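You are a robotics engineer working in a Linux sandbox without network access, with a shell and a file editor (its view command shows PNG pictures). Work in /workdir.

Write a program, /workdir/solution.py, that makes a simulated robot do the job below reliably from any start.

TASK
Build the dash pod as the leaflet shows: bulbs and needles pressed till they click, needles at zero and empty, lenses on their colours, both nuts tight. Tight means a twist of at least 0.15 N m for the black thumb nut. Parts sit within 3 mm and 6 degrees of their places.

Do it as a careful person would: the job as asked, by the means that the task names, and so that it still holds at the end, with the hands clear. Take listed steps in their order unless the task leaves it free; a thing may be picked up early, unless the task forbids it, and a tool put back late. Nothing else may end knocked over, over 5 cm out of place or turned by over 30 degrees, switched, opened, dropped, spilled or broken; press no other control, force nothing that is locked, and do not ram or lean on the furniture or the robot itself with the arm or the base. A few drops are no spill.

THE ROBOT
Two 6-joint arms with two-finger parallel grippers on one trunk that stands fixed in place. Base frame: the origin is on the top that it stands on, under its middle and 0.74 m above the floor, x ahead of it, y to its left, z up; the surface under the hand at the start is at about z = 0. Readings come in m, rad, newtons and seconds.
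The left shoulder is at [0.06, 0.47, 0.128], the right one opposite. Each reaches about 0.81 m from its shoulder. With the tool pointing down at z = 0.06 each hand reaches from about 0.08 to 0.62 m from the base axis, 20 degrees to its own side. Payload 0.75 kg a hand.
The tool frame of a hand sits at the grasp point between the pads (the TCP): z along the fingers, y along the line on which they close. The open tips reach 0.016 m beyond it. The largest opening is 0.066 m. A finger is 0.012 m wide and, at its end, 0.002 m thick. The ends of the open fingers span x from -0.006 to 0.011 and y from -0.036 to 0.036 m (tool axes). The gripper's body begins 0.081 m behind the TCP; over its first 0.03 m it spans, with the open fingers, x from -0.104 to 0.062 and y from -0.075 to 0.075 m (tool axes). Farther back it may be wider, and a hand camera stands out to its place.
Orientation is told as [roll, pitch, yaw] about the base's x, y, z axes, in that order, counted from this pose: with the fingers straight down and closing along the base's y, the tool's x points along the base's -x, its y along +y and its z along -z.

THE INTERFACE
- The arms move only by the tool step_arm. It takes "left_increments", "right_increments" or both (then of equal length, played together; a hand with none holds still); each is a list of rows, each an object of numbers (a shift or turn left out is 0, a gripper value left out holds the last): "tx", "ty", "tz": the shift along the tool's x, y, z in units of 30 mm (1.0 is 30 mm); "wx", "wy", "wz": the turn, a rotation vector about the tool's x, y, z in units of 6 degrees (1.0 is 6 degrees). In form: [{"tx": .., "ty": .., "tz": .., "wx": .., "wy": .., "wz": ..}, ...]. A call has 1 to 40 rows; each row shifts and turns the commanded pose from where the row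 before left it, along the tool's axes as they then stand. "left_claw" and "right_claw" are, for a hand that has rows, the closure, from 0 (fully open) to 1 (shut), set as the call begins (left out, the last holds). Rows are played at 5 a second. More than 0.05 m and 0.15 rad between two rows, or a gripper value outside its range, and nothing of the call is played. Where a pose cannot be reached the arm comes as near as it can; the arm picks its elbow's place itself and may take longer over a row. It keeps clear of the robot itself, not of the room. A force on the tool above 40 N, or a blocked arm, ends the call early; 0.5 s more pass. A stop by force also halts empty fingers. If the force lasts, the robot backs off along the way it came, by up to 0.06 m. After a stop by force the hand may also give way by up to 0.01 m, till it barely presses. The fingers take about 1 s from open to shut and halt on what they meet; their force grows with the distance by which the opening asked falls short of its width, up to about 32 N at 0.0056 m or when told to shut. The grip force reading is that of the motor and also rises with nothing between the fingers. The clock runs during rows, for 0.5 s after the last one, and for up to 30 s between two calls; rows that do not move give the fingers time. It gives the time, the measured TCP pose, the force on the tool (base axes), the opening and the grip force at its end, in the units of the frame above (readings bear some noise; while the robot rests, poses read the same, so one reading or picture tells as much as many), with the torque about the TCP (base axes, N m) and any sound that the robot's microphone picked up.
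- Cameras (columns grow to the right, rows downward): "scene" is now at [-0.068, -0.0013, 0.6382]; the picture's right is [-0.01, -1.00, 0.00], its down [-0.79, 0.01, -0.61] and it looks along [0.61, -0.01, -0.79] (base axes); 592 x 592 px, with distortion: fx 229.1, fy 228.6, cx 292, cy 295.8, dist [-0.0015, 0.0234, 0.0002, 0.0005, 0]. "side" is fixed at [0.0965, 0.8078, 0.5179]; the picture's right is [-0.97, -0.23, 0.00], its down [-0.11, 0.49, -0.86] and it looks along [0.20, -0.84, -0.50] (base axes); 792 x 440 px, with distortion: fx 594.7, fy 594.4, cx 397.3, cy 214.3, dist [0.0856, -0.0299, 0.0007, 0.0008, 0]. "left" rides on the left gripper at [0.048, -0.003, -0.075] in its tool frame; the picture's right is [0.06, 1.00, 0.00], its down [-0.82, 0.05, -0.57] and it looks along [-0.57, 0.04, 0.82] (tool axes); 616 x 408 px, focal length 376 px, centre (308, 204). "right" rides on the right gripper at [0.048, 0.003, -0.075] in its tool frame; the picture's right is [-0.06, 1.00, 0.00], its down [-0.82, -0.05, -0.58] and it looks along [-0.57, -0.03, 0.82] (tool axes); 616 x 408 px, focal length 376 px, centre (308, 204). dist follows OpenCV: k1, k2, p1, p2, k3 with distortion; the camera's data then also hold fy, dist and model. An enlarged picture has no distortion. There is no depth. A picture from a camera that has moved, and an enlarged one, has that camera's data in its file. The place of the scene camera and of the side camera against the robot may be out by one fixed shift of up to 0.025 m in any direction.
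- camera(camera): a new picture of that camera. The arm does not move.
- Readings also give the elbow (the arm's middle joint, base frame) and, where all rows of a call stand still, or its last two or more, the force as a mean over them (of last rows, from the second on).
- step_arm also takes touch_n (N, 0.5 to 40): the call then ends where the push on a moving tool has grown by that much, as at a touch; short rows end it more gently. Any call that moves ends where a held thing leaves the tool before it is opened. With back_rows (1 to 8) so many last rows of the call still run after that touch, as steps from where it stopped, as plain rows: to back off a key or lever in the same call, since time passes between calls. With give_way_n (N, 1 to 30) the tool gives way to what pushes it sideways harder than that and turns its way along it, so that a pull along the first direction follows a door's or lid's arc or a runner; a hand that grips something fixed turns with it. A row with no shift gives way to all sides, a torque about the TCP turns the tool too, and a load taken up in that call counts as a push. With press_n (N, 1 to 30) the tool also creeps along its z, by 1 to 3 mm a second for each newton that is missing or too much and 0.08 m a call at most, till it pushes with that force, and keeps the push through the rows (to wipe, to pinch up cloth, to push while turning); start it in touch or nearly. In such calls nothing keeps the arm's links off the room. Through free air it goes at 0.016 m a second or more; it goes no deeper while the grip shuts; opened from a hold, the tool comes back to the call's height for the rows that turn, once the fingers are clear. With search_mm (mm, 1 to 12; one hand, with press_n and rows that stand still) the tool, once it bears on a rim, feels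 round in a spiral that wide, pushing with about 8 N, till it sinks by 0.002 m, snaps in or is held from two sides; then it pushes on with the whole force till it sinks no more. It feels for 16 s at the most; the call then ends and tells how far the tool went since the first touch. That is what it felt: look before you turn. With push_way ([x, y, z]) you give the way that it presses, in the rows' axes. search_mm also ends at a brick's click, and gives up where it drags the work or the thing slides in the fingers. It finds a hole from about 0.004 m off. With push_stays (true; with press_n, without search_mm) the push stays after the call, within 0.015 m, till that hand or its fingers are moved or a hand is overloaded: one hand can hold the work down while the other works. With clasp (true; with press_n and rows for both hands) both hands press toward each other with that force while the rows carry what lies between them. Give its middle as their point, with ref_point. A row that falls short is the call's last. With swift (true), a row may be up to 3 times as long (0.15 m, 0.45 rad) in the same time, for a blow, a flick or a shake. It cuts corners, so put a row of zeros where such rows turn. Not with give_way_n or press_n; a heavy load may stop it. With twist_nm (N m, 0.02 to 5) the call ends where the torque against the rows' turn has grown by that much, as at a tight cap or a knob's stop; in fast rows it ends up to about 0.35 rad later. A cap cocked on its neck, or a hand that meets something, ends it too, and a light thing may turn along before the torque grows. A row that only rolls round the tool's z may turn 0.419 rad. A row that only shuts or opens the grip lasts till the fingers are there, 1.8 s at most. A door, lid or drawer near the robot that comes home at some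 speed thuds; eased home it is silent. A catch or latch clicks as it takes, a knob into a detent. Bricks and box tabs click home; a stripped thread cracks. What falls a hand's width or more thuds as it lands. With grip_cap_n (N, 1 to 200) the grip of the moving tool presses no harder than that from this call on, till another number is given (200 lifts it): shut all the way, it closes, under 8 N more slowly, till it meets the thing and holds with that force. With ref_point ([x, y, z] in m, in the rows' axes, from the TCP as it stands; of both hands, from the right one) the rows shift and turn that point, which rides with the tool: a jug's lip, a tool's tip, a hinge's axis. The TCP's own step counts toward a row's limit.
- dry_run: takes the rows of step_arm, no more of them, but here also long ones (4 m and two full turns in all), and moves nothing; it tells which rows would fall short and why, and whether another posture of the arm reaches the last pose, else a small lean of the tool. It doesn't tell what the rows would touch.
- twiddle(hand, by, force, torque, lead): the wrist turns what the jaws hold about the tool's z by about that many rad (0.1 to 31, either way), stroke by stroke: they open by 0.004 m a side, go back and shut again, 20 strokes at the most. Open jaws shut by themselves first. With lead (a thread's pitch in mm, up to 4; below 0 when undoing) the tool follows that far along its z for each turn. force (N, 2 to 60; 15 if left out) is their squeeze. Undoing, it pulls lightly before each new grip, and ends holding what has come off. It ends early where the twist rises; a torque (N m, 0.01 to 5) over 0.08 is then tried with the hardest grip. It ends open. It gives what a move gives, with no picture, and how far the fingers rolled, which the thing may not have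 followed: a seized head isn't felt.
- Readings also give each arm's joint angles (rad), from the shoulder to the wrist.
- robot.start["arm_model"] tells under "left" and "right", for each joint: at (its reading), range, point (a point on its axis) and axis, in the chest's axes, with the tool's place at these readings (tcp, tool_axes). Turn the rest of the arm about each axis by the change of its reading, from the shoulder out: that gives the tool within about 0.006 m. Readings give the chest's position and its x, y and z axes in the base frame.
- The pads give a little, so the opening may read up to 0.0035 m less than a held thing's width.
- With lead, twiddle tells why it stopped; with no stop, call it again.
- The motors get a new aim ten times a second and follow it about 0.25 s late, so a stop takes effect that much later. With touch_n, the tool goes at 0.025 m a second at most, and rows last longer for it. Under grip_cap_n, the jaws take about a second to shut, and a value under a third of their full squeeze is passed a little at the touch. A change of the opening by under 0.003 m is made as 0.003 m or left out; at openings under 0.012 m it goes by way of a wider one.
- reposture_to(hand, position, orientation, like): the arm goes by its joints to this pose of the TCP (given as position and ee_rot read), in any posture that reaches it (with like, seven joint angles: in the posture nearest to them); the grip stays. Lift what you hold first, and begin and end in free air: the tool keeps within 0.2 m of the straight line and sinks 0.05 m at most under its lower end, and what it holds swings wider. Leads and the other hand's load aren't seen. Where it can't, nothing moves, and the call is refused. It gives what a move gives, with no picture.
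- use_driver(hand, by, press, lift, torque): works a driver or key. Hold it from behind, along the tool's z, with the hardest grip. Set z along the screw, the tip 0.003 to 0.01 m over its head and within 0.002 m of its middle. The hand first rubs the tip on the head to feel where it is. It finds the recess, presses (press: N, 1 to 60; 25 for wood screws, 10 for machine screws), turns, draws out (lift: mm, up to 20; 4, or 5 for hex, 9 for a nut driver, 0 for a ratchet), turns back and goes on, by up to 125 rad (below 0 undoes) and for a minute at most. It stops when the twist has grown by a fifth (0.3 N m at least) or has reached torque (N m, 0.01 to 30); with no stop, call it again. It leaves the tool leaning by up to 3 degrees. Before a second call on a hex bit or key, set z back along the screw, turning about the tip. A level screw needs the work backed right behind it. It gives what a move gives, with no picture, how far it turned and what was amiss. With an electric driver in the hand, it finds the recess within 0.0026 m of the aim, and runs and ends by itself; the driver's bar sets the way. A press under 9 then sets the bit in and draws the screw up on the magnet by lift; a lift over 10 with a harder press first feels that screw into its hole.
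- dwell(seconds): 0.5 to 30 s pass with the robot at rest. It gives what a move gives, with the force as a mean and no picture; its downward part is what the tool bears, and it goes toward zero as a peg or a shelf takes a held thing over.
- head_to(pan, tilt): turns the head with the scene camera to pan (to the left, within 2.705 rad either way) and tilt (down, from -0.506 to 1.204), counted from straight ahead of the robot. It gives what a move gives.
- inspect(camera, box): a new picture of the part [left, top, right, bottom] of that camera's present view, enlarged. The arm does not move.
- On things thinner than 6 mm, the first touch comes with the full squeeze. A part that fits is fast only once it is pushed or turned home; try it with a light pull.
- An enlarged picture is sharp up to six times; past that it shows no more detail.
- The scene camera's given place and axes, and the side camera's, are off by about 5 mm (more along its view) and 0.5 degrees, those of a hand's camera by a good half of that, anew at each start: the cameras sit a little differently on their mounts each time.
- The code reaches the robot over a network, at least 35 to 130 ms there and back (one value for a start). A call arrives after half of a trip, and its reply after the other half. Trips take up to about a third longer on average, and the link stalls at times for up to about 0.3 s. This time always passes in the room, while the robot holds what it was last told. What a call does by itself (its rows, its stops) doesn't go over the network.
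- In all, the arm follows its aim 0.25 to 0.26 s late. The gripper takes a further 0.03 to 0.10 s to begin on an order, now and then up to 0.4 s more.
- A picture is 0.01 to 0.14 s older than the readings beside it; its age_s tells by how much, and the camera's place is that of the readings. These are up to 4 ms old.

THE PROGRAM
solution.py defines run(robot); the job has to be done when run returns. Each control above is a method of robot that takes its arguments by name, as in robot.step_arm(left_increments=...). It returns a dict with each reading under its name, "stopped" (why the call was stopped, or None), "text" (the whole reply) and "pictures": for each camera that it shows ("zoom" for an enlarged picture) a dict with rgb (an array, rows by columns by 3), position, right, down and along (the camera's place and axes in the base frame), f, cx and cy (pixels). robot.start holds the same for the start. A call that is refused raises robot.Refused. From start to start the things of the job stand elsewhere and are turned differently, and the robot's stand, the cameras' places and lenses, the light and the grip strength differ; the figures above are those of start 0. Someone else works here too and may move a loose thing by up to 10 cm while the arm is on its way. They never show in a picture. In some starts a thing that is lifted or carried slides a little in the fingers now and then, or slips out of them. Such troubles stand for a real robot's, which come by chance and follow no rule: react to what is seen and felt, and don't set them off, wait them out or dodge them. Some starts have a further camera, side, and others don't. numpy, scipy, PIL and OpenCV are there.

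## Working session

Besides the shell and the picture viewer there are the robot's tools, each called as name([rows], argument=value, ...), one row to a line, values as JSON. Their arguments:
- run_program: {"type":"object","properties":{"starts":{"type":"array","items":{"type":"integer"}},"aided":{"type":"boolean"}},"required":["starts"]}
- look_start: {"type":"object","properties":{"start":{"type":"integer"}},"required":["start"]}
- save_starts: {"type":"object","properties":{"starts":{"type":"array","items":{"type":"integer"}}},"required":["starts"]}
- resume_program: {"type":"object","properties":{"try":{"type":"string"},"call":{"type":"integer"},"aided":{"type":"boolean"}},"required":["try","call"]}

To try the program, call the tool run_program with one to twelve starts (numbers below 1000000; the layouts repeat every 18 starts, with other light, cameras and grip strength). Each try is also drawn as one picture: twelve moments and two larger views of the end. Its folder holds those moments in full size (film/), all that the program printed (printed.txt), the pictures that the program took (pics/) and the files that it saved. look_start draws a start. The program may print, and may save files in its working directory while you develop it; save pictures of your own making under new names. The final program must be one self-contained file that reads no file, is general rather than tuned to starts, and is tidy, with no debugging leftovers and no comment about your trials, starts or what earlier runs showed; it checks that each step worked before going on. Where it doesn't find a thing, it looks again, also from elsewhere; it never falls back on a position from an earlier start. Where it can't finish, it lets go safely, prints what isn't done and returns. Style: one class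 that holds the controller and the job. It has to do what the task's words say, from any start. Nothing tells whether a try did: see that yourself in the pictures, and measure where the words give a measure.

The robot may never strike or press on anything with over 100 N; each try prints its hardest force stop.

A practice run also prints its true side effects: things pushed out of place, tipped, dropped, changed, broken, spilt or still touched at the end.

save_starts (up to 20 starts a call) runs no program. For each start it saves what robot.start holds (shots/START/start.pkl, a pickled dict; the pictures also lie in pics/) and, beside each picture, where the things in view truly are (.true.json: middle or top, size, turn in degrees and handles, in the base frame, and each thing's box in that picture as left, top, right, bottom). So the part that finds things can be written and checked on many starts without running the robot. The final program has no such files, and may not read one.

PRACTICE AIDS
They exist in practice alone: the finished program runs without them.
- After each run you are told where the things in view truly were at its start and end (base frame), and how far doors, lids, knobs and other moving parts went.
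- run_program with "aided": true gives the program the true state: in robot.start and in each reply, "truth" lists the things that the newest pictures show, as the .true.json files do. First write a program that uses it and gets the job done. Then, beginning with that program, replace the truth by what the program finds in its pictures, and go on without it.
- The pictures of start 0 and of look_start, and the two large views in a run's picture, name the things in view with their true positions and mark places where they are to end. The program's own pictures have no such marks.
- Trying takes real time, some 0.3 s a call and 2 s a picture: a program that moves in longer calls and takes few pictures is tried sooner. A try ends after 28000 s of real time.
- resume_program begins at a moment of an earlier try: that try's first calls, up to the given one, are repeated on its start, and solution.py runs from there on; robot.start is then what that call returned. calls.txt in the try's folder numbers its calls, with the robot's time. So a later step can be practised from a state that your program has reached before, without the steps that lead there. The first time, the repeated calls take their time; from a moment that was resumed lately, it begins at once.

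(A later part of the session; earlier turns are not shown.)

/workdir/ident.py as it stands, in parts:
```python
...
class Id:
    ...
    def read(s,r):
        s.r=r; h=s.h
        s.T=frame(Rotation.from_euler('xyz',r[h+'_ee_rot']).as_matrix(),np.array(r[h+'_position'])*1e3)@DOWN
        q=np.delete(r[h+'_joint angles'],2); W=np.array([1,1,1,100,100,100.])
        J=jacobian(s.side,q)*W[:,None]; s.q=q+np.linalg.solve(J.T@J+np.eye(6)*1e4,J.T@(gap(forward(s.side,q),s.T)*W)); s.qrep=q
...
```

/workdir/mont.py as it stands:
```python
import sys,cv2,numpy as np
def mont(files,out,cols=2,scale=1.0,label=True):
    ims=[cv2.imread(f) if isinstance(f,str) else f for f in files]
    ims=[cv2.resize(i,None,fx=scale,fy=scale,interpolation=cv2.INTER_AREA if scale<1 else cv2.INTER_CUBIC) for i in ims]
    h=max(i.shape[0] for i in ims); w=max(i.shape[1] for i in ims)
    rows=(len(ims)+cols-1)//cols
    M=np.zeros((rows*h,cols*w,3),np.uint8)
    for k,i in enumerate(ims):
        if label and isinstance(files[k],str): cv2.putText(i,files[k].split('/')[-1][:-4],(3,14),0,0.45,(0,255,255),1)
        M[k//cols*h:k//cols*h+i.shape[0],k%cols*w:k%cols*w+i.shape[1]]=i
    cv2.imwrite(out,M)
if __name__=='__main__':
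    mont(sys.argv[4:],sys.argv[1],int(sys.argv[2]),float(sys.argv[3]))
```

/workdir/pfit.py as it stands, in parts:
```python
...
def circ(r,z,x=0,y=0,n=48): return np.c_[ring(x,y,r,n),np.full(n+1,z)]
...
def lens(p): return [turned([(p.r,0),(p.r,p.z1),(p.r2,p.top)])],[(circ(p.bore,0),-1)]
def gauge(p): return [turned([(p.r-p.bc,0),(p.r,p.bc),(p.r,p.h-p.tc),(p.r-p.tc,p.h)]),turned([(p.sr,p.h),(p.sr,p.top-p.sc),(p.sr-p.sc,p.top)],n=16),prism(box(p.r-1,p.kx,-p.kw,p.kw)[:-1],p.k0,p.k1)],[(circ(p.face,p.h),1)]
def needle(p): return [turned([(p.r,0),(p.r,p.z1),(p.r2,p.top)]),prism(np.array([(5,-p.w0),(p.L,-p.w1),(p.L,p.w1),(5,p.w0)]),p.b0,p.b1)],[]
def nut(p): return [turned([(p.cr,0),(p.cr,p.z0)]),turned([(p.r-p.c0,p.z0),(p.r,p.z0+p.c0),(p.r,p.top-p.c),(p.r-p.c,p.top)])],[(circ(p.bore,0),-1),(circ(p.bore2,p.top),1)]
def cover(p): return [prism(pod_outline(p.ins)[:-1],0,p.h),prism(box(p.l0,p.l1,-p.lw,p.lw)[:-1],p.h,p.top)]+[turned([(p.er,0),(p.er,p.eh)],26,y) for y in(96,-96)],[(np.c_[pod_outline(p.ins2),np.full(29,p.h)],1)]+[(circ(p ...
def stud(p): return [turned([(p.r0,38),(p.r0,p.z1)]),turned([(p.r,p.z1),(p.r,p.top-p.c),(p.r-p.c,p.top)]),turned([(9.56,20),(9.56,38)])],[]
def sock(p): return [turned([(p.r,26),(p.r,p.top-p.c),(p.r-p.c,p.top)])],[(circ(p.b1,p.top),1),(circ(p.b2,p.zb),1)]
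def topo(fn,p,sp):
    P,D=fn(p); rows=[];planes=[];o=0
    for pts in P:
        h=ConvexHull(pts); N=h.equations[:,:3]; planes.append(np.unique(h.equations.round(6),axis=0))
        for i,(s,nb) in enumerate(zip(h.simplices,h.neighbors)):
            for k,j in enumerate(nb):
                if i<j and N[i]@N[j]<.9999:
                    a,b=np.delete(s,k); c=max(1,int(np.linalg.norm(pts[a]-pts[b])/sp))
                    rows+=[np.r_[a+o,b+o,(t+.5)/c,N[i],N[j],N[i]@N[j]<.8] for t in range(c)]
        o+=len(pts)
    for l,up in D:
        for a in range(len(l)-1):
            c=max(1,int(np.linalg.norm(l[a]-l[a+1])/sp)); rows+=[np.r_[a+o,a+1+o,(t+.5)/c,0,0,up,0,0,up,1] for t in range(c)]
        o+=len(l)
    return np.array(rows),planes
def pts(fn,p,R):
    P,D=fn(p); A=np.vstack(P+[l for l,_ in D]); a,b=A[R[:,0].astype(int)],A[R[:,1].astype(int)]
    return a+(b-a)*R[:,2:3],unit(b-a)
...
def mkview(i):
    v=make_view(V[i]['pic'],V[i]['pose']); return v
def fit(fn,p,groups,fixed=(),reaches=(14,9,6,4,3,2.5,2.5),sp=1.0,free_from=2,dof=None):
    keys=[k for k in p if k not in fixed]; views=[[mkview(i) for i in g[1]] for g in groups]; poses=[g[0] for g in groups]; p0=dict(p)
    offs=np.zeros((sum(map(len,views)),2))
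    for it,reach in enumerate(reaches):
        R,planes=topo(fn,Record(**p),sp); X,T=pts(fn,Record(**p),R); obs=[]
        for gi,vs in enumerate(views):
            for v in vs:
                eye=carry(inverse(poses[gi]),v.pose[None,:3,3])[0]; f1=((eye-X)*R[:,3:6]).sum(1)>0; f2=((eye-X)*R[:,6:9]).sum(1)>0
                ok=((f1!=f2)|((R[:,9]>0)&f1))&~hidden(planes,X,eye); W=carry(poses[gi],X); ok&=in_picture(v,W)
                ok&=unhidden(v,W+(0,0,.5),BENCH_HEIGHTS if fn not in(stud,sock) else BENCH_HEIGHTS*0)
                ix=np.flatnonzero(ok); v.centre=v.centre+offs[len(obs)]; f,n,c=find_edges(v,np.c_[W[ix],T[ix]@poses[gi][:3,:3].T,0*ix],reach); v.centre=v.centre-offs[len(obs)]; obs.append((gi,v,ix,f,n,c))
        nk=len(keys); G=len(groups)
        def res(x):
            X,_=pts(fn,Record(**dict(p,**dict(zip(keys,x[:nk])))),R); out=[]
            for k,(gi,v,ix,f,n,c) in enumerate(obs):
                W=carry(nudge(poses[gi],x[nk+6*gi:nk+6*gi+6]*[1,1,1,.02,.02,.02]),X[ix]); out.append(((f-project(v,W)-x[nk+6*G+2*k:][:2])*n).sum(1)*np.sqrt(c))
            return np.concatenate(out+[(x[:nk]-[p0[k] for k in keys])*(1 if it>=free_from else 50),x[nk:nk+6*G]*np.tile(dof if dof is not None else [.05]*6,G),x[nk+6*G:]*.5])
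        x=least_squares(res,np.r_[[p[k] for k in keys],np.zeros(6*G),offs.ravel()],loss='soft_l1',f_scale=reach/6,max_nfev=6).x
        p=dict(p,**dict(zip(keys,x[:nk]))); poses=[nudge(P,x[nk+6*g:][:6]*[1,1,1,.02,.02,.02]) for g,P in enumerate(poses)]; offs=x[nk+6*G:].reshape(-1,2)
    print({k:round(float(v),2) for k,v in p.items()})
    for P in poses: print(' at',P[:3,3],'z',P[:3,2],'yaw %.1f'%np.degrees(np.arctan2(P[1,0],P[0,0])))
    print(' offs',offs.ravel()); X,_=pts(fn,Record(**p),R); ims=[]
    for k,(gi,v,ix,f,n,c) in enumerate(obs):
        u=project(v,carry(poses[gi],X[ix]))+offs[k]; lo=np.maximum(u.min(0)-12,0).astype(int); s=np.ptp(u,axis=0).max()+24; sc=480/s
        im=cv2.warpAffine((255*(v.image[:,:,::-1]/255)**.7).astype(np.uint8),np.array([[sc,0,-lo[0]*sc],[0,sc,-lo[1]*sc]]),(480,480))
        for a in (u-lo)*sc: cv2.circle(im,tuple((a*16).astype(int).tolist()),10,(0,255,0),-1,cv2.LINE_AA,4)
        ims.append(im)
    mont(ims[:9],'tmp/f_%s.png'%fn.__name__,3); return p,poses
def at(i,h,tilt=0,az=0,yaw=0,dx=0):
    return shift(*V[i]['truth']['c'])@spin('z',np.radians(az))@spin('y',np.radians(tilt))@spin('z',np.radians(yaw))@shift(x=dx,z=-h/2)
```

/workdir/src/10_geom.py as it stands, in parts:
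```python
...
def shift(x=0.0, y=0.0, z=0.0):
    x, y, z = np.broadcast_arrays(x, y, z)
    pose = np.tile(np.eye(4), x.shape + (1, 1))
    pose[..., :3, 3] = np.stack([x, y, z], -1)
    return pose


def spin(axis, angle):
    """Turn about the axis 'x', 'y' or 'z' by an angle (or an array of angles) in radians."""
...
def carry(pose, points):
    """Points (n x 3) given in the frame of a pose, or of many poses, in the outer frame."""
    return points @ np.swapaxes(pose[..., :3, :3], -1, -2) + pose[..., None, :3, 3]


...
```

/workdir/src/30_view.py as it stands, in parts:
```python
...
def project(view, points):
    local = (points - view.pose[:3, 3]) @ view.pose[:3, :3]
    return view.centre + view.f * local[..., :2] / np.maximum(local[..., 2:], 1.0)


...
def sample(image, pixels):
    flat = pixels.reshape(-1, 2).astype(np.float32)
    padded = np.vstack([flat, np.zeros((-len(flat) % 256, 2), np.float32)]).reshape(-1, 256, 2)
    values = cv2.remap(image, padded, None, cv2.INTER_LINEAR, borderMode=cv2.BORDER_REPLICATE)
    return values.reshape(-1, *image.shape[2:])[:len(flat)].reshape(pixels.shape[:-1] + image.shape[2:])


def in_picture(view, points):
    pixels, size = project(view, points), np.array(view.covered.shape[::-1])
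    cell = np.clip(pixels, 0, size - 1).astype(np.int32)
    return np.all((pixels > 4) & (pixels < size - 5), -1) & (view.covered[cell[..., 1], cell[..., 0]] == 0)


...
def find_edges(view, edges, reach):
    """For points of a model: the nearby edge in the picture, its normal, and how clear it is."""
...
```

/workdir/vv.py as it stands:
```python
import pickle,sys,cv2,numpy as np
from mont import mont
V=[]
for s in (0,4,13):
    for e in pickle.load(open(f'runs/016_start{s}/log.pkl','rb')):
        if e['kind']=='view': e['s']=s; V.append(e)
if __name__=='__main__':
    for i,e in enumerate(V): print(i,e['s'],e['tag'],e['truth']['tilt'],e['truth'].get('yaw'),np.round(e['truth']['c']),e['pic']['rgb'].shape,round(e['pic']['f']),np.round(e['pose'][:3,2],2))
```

View /workdir/tmp/m.png

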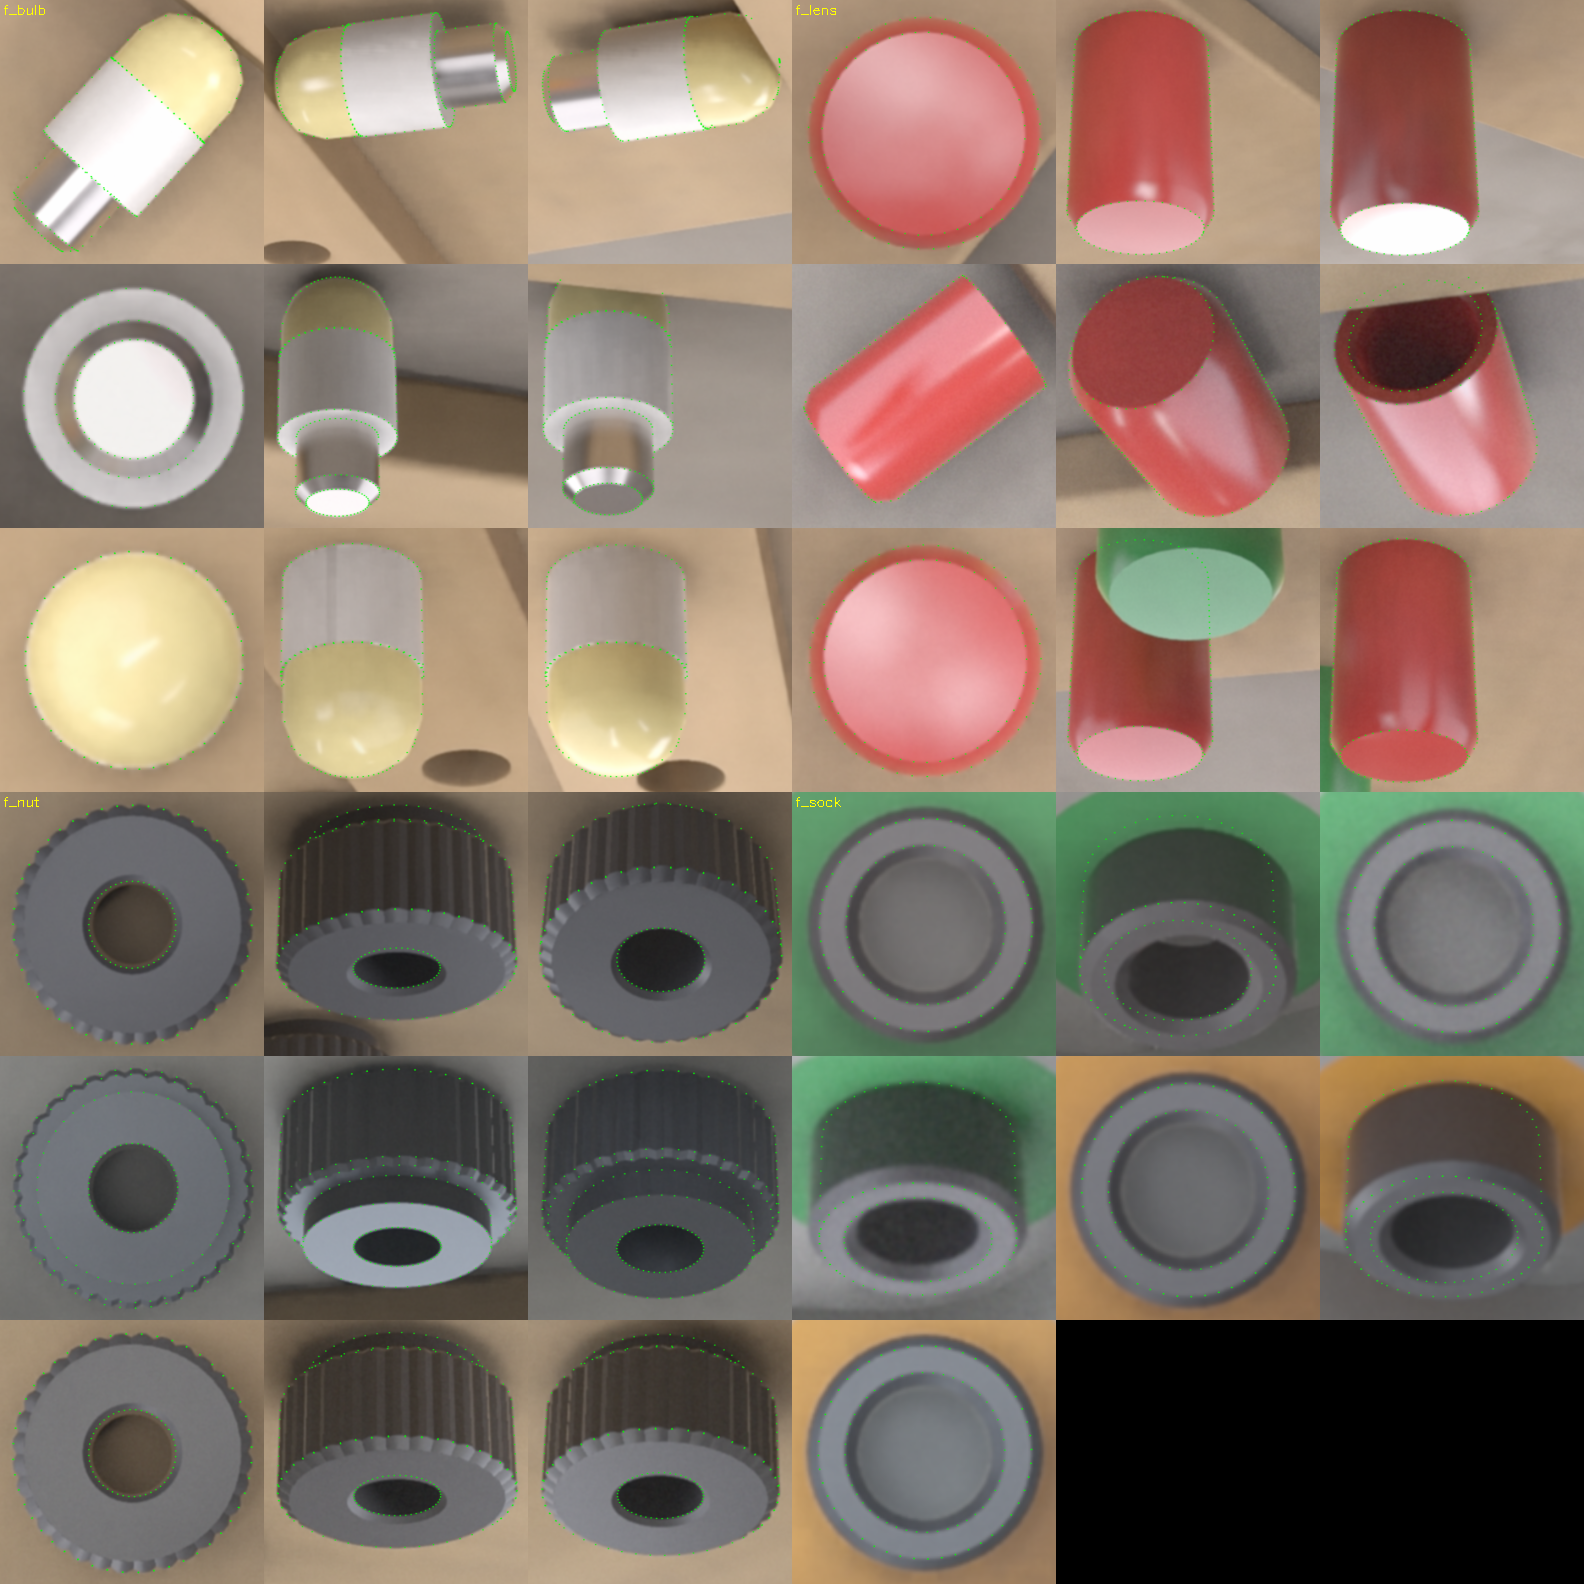

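```bash
cd /workdir && cat > pf2.py <<'E'
from pfit import *
def best(fn,p,i,ids,h,tilt,dx,azs=(0,)):
    R,planes=topo(fn,Record(**p),1.5); X,T=pts(fn,Record(**p),R); out=[]
    vs=[mkview(j) for j in ids]
    for yaw in [V[i]['truth']['yaw']+90*k for k in range(4)]:
        P=at(i,h,0,0,yaw,dx); s=0
        for v in vs:
            W=carry(P,X); ok=in_picture(v,W); f,n,c=find_edges(v,np.c_[W[ok],T[ok]@P[:3,:3].T,0*W[ok,0]],3); s+=c.sum()
        out.append((s,yaw,P))
    b=max(out,key=lambda a:a[0]); print(i,'yaw',b[1]); return b[2],ids
if sys.argv[1]=='g':
  p=dict(r=30,bc=.3,h=23,tc=.6,sr=1.6,top=30,sc=.4,kx=36,kw=3,k0=0.3,k1=7,face=28)
  p,P1=fit(gauge,p,[best(gauge,p,i,[i,i+1,i+2],30,0,-3) for i in(3,45,81)]); mont(['tmp/f_gauge.png'],'tmp/f_g1.png',1)
  q=dict(r=20,bc=.3,h=23,tc=.6,sr=1.6,top=30,sc=.4,kx=26,kw=3,k0=0.3,k1=7,face=18)
  q,P2=fit(gauge,q,[best(gauge,q,i,[i,i+1,i+2],30,0,-3) for i in(48,84)])
  ims=[]
  for i,P,pp in ((3,P1[0],p),(81,P1[2],p),(48,P2[0],q),(84,P2[1],q)):
    v=mkview(i); g=(np.arange(640)-320)/10*pp['r']/30; x,y=np.meshgrid(g,-g); im=sample(v.image,project(v,carry(P,np.c_[x.ravel(),y.ravel(),np.full(x.size,pp['h'])]))).reshape(640,640,3)
    a=np.radians(np.arange(0,360,.25)); 
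    for rr in (pp['face']-1,pp['face']-2.5):
        pr=sample(v.image,project(v,carry(P,np.c_[rr*np.cos(a),rr*np.sin(a),np.full(len(a),pp['h'])]))).mean(1); d=np.median(pr)-pr; dk=np.roll(d>25,40); from scipy.ndimage import label; L,n=label(dk); print(i,rr,[(round(float((np.average(np.flatnonzero(L==k),weights=np.roll(d,40)[L==k])-40)/4),1)) for k in range(1,n+1)])
    ims.append(im[:,:,::-1].astype(np.uint8))
  mont(ims,'tmp/faces.png',2)
else:
  p=dict(r=6.5,z1=9,r2=5.5,top=10,w0=1.9,w1=.7,L=26,b0=1,b1=4)
  fit(needle,p,[(shift(*V[27]['truth']['c'])@spin('z',np.radians(97))@shift(x=-9.5,z=-5),[27,28,29])]); mont(['tmp/f_needle.png'],'tmp/f_n1.png',1)
  p=dict(r=6.5,z1=9,r2=5.5,top=10,w0=1.9,w1=.7,L=15.5,b0=1,b1=4)
  fit(needle,p,[best(needle,p,i,[i,i+1,i+2],10,0,-4.5) for i in(30,66,108)])
  p=dict(ins=0,h=30,l0=62,l1=66,lw=50,top=44,er=9.5,eh=26,ins2=3.5,bore=4.7)
  fit(cover,p,[(at(i,44,0,0,0,-11),[i,i+1,i+2]) for i in(24,60)],sp=3)
E
python3 pf2.py g; python3 pf2.py n;  python3 mont.py tmp/m.png 2 0.55 tmp/f_g1.png tmp/f_gauge.png tmp/f_n1.png tmp/f_needle.png
```

```text
3 yaw 90.0
45 yaw 90.0
81 yaw 99.0
{'r': 28.71, 'bc': 0.3, 'h': 23.28, 'tc': 0.01, 'sr': 1.5, 'top': 29.69, 'sc': 0.16, 'kx': 34.11, 'kw': 5.22, 'k0': 4.03, 'k1': 5.53, 'face': 28.71}
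 at [ 59.88 189.34   8.63] z [0.01 0.01 1.  ] yaw 91.2
 at [ 59.68 189.25   8.97] z [ 0.01 -0.    1.  ] yaw 90.4
 at [ 83.04 170.27   8.65] z [0.03 0.02 1.  ] yaw 95.8
 offs [ 1.   -0.07 -0.12 10.37 -0.96 11.87 -0.1   0.01 -1.32 10.3  -0.18 10.25  0.54  2.11  0.61 14.49  0.05 13.  ]
48 yaw 88.0
84 yaw 145.0
{'r': 19.33, 'bc': -0.82, 'h': 22.79, 'tc': -0.0, 'sr': 2.0, 'top': 28.65, 'sc': 0.67, 'kx': 25.91, 'kw': 3.8, 'k0': -0.88, 'k1': 7.32, 'face': 17.8}
 at [ 98.14 267.9   13.42] z [ 0. -0.  1.] yaw 88.4
 at [ 37.23 320.71  13.36] z [-0.  0.  1.] yaw 144.0
 offs [ 3.94  0.32 -1.75  7.57  2.52 -0.65  0.45 -1.1  -0.58  3.18 -0.93  2.33]
3 27.707986722311652 [-1.0, 21.6, 43.8, 133.2, 155.6, 178.1, 200.9, 223.6, 246.2, 269.1, 291.8, 314.3, 336.8]
3 26.207986722311652 [-0.9, 21.5, 43.9, 133.1, 155.6, 177.9, 200.9, 223.5, 246.4, 269.0, 291.6, 314.3, 336.9]
81 27.707986722311652 [4.7, 27.1, 49.1, 137.1, 159.4, 181.9, 205.0, 227.9, 250.8, 274.0, 297.0, 319.8, 342.4]
81 26.207986722311652 [4.7, 49.2, 137.0, 159.5, 181.8, 204.8, 227.8, 250.9, 274.0, 297.0, 319.9, 342.6]
48 16.803788499109533 [20.0, 56.4, 91.9, 126.9, 160.6]
48 15.303788499109533 [20.0]
84 16.803788499109533 [21.1, 55.7, 90.1, 125.0, 159.9]
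84 15.303788499109533 [21.3, 159.6]
{'r': 6.36, 'z1': 9.0, 'r2': 6.68, 'top': 9.81, 'w0': 1.69, 'w1': 2.02, 'L': 24.74, 'b0': 0.73, 'b1': 5.38}
 at [-112.51 -131.01   11.37] z [-0.01  0.    1.  ] yaw 97.8
 offs [-0.57  0.99 -4.14  0.15 -0.03 -0.32]
30 yaw 90.0
66 yaw 90.0
108 yaw 291.0
{'r': 6.24, 'z1': 6.27, 'r2': 6.09, 'top': 9.61, 'w0': 1.58, 'w1': 0.43, 'L': 15.47, 'b0': 0.85, 'b1': 4.3}
 at [ -94.5  -225.01   11.28] z [-0.08  0.03  1.  ] yaw 88.8
 at [ -63.89 -209.95   12.39] z [-0.    0.07  1.  ] yaw 86.5
 at [ -67.15 -188.44   11.92] z [0.02 0.07 1.  ] yaw -66.6
 offs [-1.81  1.   -0.54 13.66 -0.4   9.97 -0.09  0.23 -3.51 -0.37 -0.17 -1.28 -0.81  0.87 -0.96  3.32 -0.64  1.17]
{'ins': 1.02, 'h': 27.59, 'l0': 64.0, 'l1': 63.87, 'lw': 54.9, 'top': 46.29, 'er': 8.8, 'eh': 28.09, 'ins2': 1.22, 'bore': 4.54}
 at [  51.14 -237.2    14.33] z [ 0.02 -0.    1.  ] yaw -0.0
 at [  49.67 -237.3    14.17] z [ 0.02 -0.01  1.  ] yaw 0.1
 offs [ 2.39  1.3  -3.64 -4.42  2.99 -2.78  1.57 -0.06 -1.78 -3.03  1.07 -4.07]
```

View /workdir/tmp/m.png

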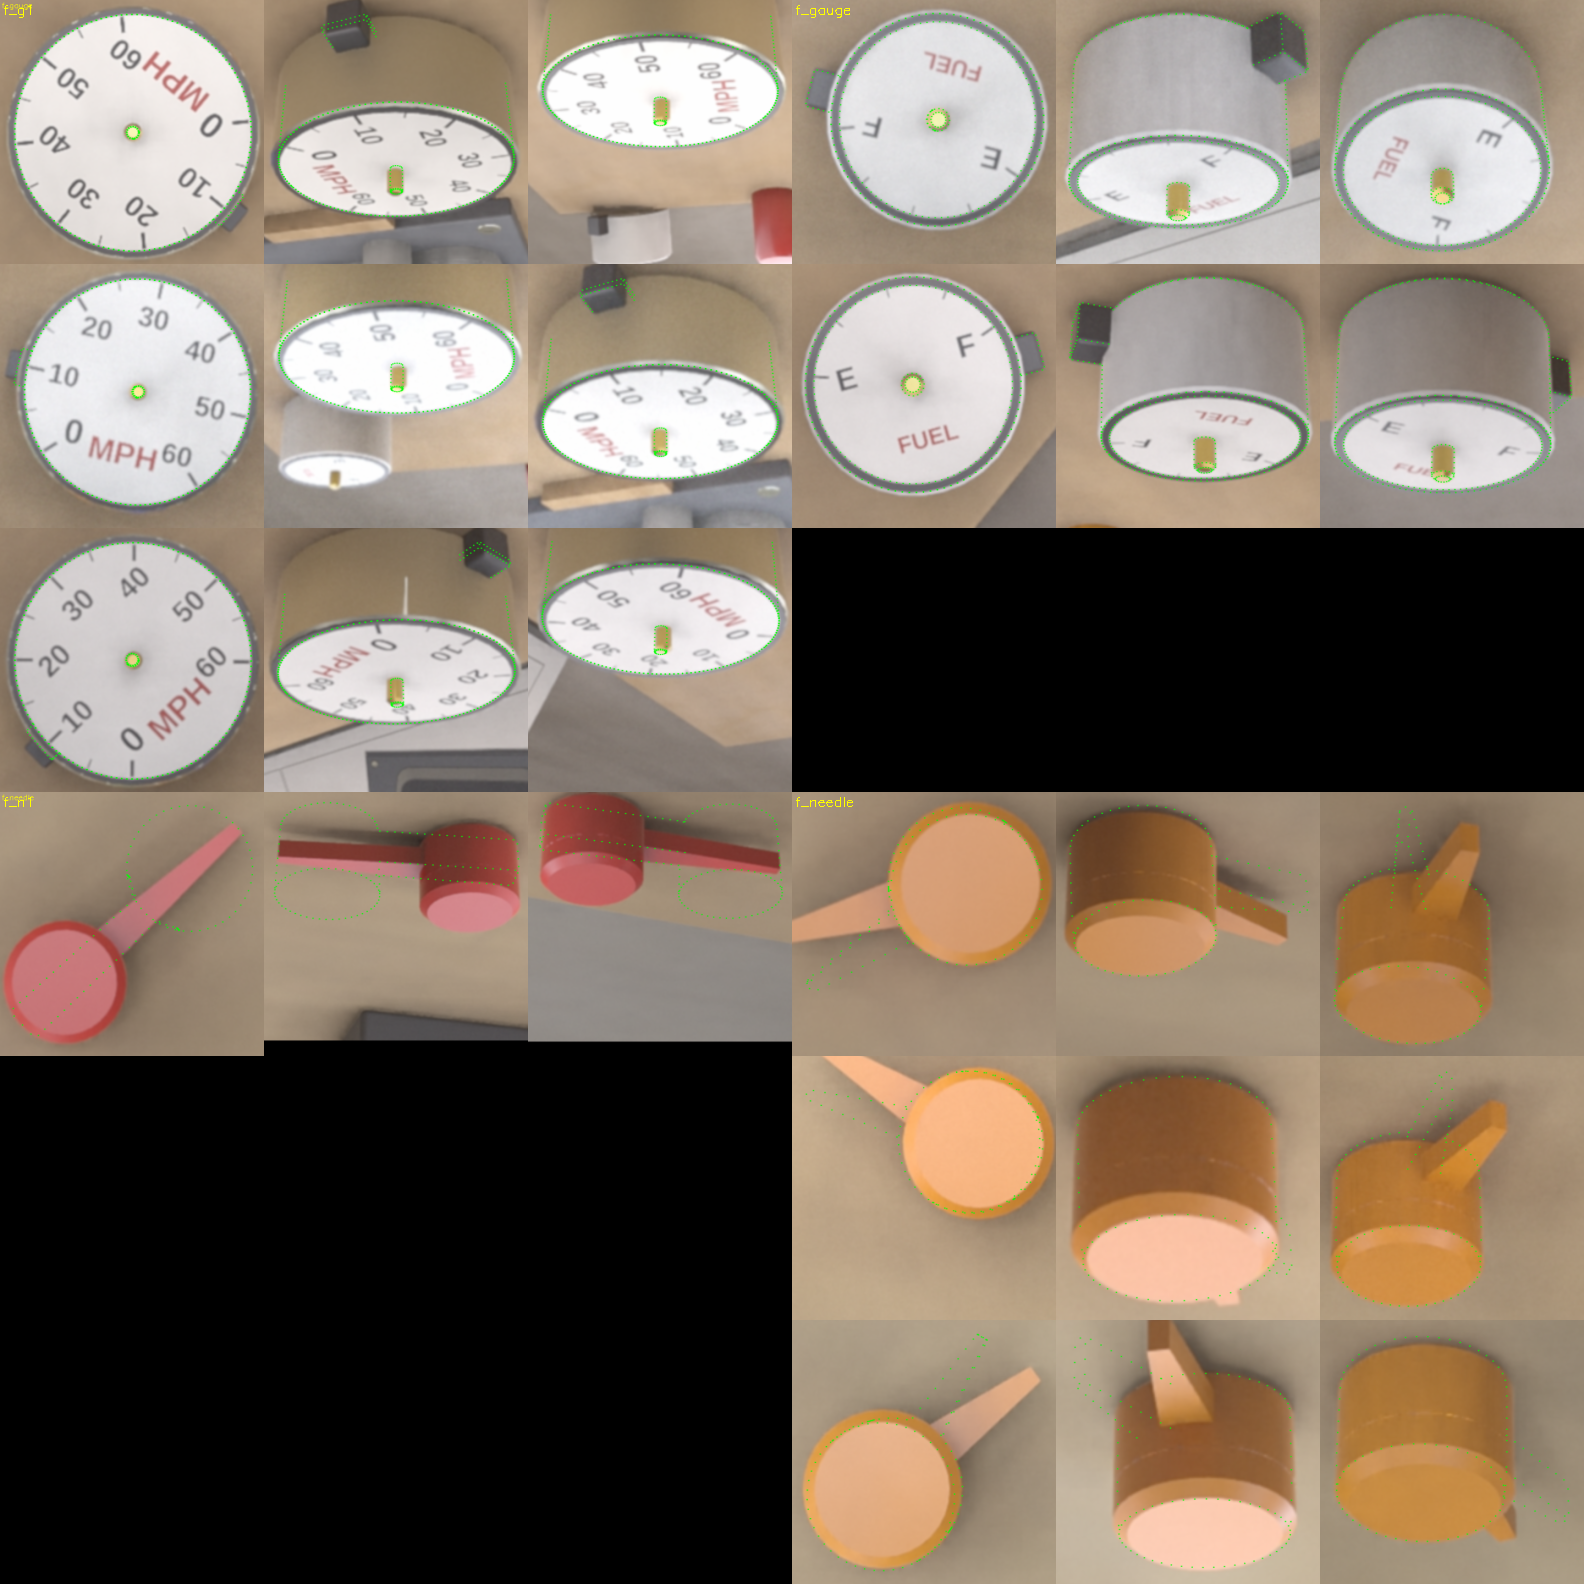

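View /workdir/tmp/f_cover.png

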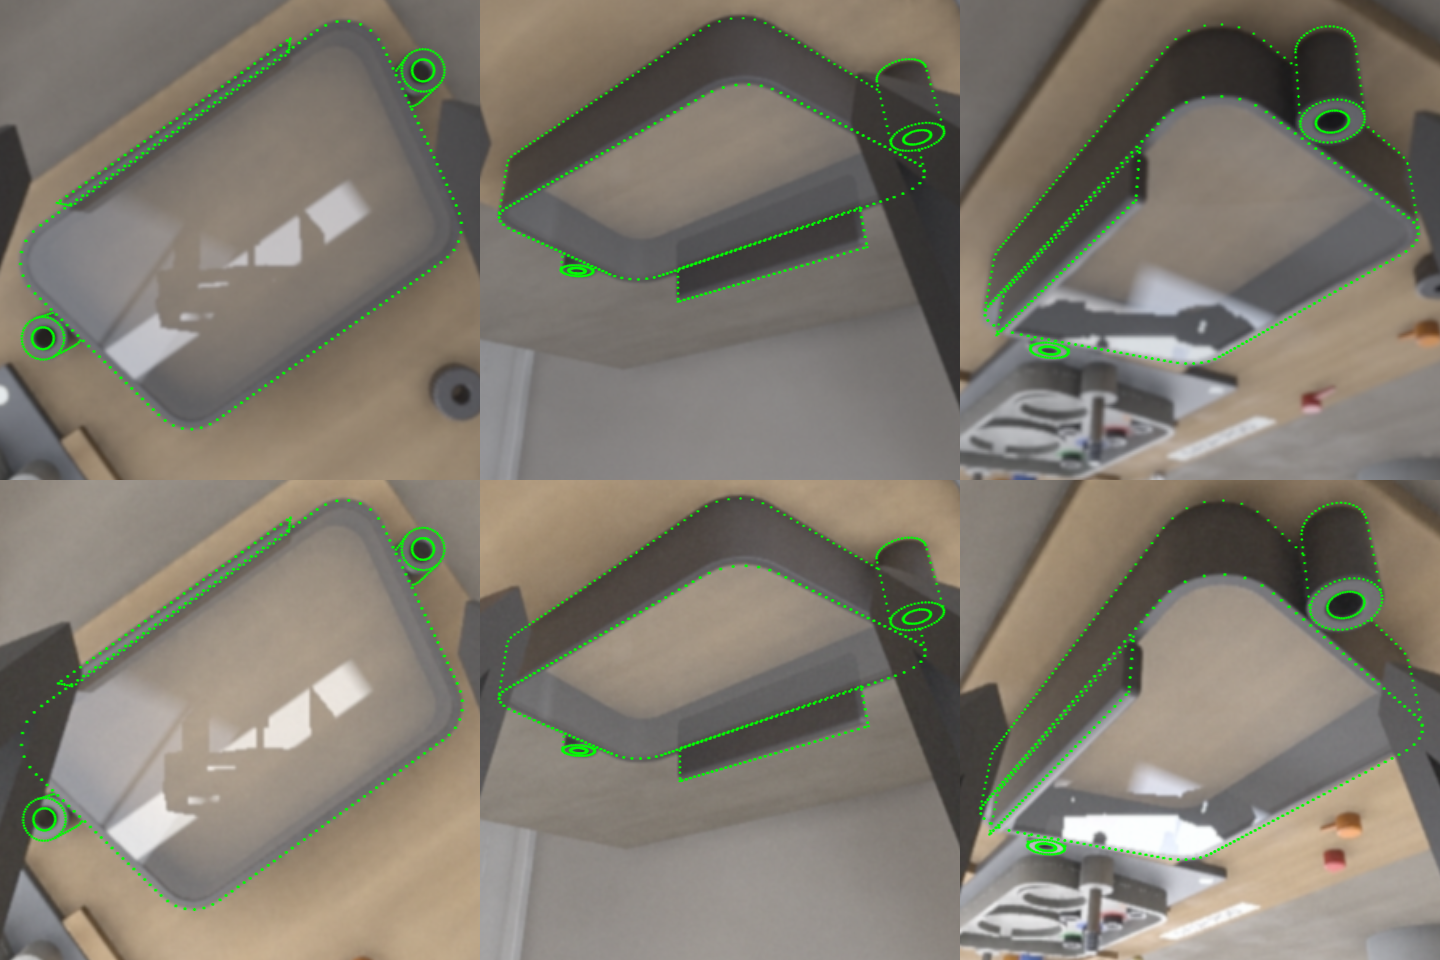

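```bash
cd /workdir && python3 - <<'E'
s=open('pfit.py').read()
s=s.replace("N[i],N[j],N[i]@N[j]<.8]","N[i],N[j],N[i]@N[j]<CR[0],0]").replace("for l,up in D:","for l,up,*pol in D:").replace("0,0,up,0,0,up,1]","0,0,up,0,0,up,1,pol[0] if pol else 0]").replace("[l for l,_ in D]","[l[0] for l in D]").replace("[:3,:3].T,0*ix]","[:3,:3].T,R[ix,10]]").replace("x[nk+6*G:]*.5]","x[nk+6*G:]*2]")
s=s.replace("def topo","CR=[.8]\ndef topo").replace("[(circ(p.face,p.h),1)]","[(circ(p.face,p.h),1,1),(circ(p.ring,p.h),1,-1)]")
s=s.replace("np.full(29,p.h)],1)]","np.full(29,p.h)],1,1)]").replace("(circ(p.bore,p.eh,26,y),1)","(circ(p.bore,p.eh,26,y),1,-1)")
open('pfit.py','w').write(s)
E
cat > pf2.py <<'E'
from pfit import *
def P(x,y,z,a): return shift(x,y,z)@spin('z',np.radians(a))
D=[.05,.05,100,100,100,.05]
CR[0]=.5
p=dict(r=29.7,bc=.3,h=22,tc=.6,sr=1.6,top=30,sc=.4,kx=36,kw=3,k0=0.1,k1=8,face=27.6,ring=29)
fit(gauge,p,[(P(60,190,12,90),[3,4,5]),(P(60,190,12,90),[45,46,47]),(P(83.3,170.8,12,99),[81,82,83])],dof=D,reaches=(5,4,3,2,2,2),free_from=1,fixed=['k0','bc']); mont(['tmp/f_gauge.png'],'tmp/f_g1.png',1)
q=dict(r=19.7,bc=.3,h=23,tc=.6,sr=1.8,top=30,sc=.4,kx=26,kw=3,k0=0.1,k1=8,face=17.8,ring=19.2)
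fit(gauge,q,[(P(98.1,267.9,12,88.4),[48,49,50]),(P(37.2,320.7,12,144.5),[84,85,86])],dof=D,reaches=(6,5,4,3,2,2,2),free_from=1,fixed=['k0','bc'])
CR[0]=.8
p=dict(r=6.5,z1=9,r2=5.5,top=10,w0=1.9,w1=.7,L=26,b0=1,b1=4)
fit(needle,p,[(P(-114.6,-111.6,12,277),[27,28,29])],dof=D,reaches=(14,9,5,4,3,3,3)); mont(['tmp/f_needle.png'],'tmp/f_n1.png',1)
p=dict(r=6.5,z1=9,r2=5.5,top=10,w0=1.9,w1=.7,L=16,b0=1,b1=4)
fit(needle,p,[(P(-95,-225,12,70),[30,31,32]),(P(-64,-210,12,70),[66,67,68])],dof=D,reaches=(9,7,5,4,3,3,3))
CR[0]=.5
p=dict(ins=0,h=30,l0=62,l1=66,lw=55,top=44,er=9.5,eh=30,ins2=3.5,bore=4.7)
fit(cover,p,[(P(50,-238,12,0),[i,i+1,i+2]) for i in(24,60)],sp=3,dof=D,reaches=(3,2,2,1.5,1.5,1.5),free_from=1)
E
python3 pf2.py;  python3 mont.py tmp/m.png 2 0.55 tmp/f_g1.png tmp/f_gauge.png tmp/f_n1.png tmp/f_needle.png
```

```text
{'r': 29.79, 'bc': 0.3, 'h': 23.67, 'tc': 2.08, 'sr': 2.01, 'top': 29.49, 'sc': 0.91, 'kx': 36.14, 'kw': 3.82, 'k0': 0.1, 'k1': 8.09, 'face': 27.88, 'ring': 29.44}
 at [ 59.87 189.82  12.1 ] z [ 0. -0.  1.] yaw 89.8
 at [ 60.   190.3   12.07] z [0. 0. 1.] yaw 89.8
 at [ 83.56 170.93  12.14] z [-0. -0.  1.] yaw 99.6
 offs [-0.12 -0.07 -0.08  1.88 -0.59  1.62  3.47  1.41 -0.34  0.9  -0.01  3.18  1.61  1.48 -1.54  2.3   1.22  1.1 ]
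{'r': 19.69, 'bc': 0.3, 'h': 23.77, 'tc': 2.04, 'sr': 1.98, 'top': 29.48, 'sc': 0.45, 'kx': 26.0, 'kw': 3.79, 'k0': 0.1, 'k1': 8.22, 'face': 17.86, 'ring': 19.38}
 at [ 97.73 267.72  12.12] z [-0.  0.  1.] yaw 88.7
 at [ 37.06 320.62  11.93] z [-0. -0.  1.] yaw 143.9
 offs [ 3.92 -1.94  0.23  0.12  0.28  0.13  0.19 -0.09  0.2   5.07 -1.77  4.72]
{'r': 5.91, 'z1': 10.04, 'r2': 5.87, 'top': 10.12, 'w0': 2.14, 'w1': 0.74, 'L': 25.44, 'b0': 2.16, 'b1': 4.66}
 at [-114.8  -112.52   12.01] z [0. 0. 1.] yaw -83.7
 offs [ 0.16  0.23 -1.04  0.47 -0.35 -0.16]
{'r': 6.51, 'z1': 9.14, 'r2': 5.52, 'top': 10.17, 'w0': 2.06, 'w1': 0.75, 'L': 15.99, 'b0': 2.08, 'b1': 4.65}
 at [ -94.83 -225.05   12.15] z [0. 0. 1.] yaw 69.9
 at [ -63.89 -210.15   11.9 ] z [-0. -0.  1.] yaw 70.5
 offs [ 0.66  1.58  0.21  5.15  0.11  0.36 -0.41  0.05 -1.47  3.2  -0.81  0.29]
{'ins': 0.86, 'h': 30.04, 'l0': 60.94, 'l1': 65.82, 'lw': 54.41, 'top': 43.52, 'er': 8.96, 'eh': 27.28, 'ins2': 5.36, 'bore': 4.67}
 at [  49.99 -237.85   12.  ] z [0. 0. 1.] yaw -0.1
 at [  50.25 -237.74   11.99] z [0. 0. 1.] yaw 0.0
 offs [ 0.01  0.34 -0.48 -0.79 -0.07  0.33  0.9   0.62 -0.49 -0.66 -0.09 -0.39]
```

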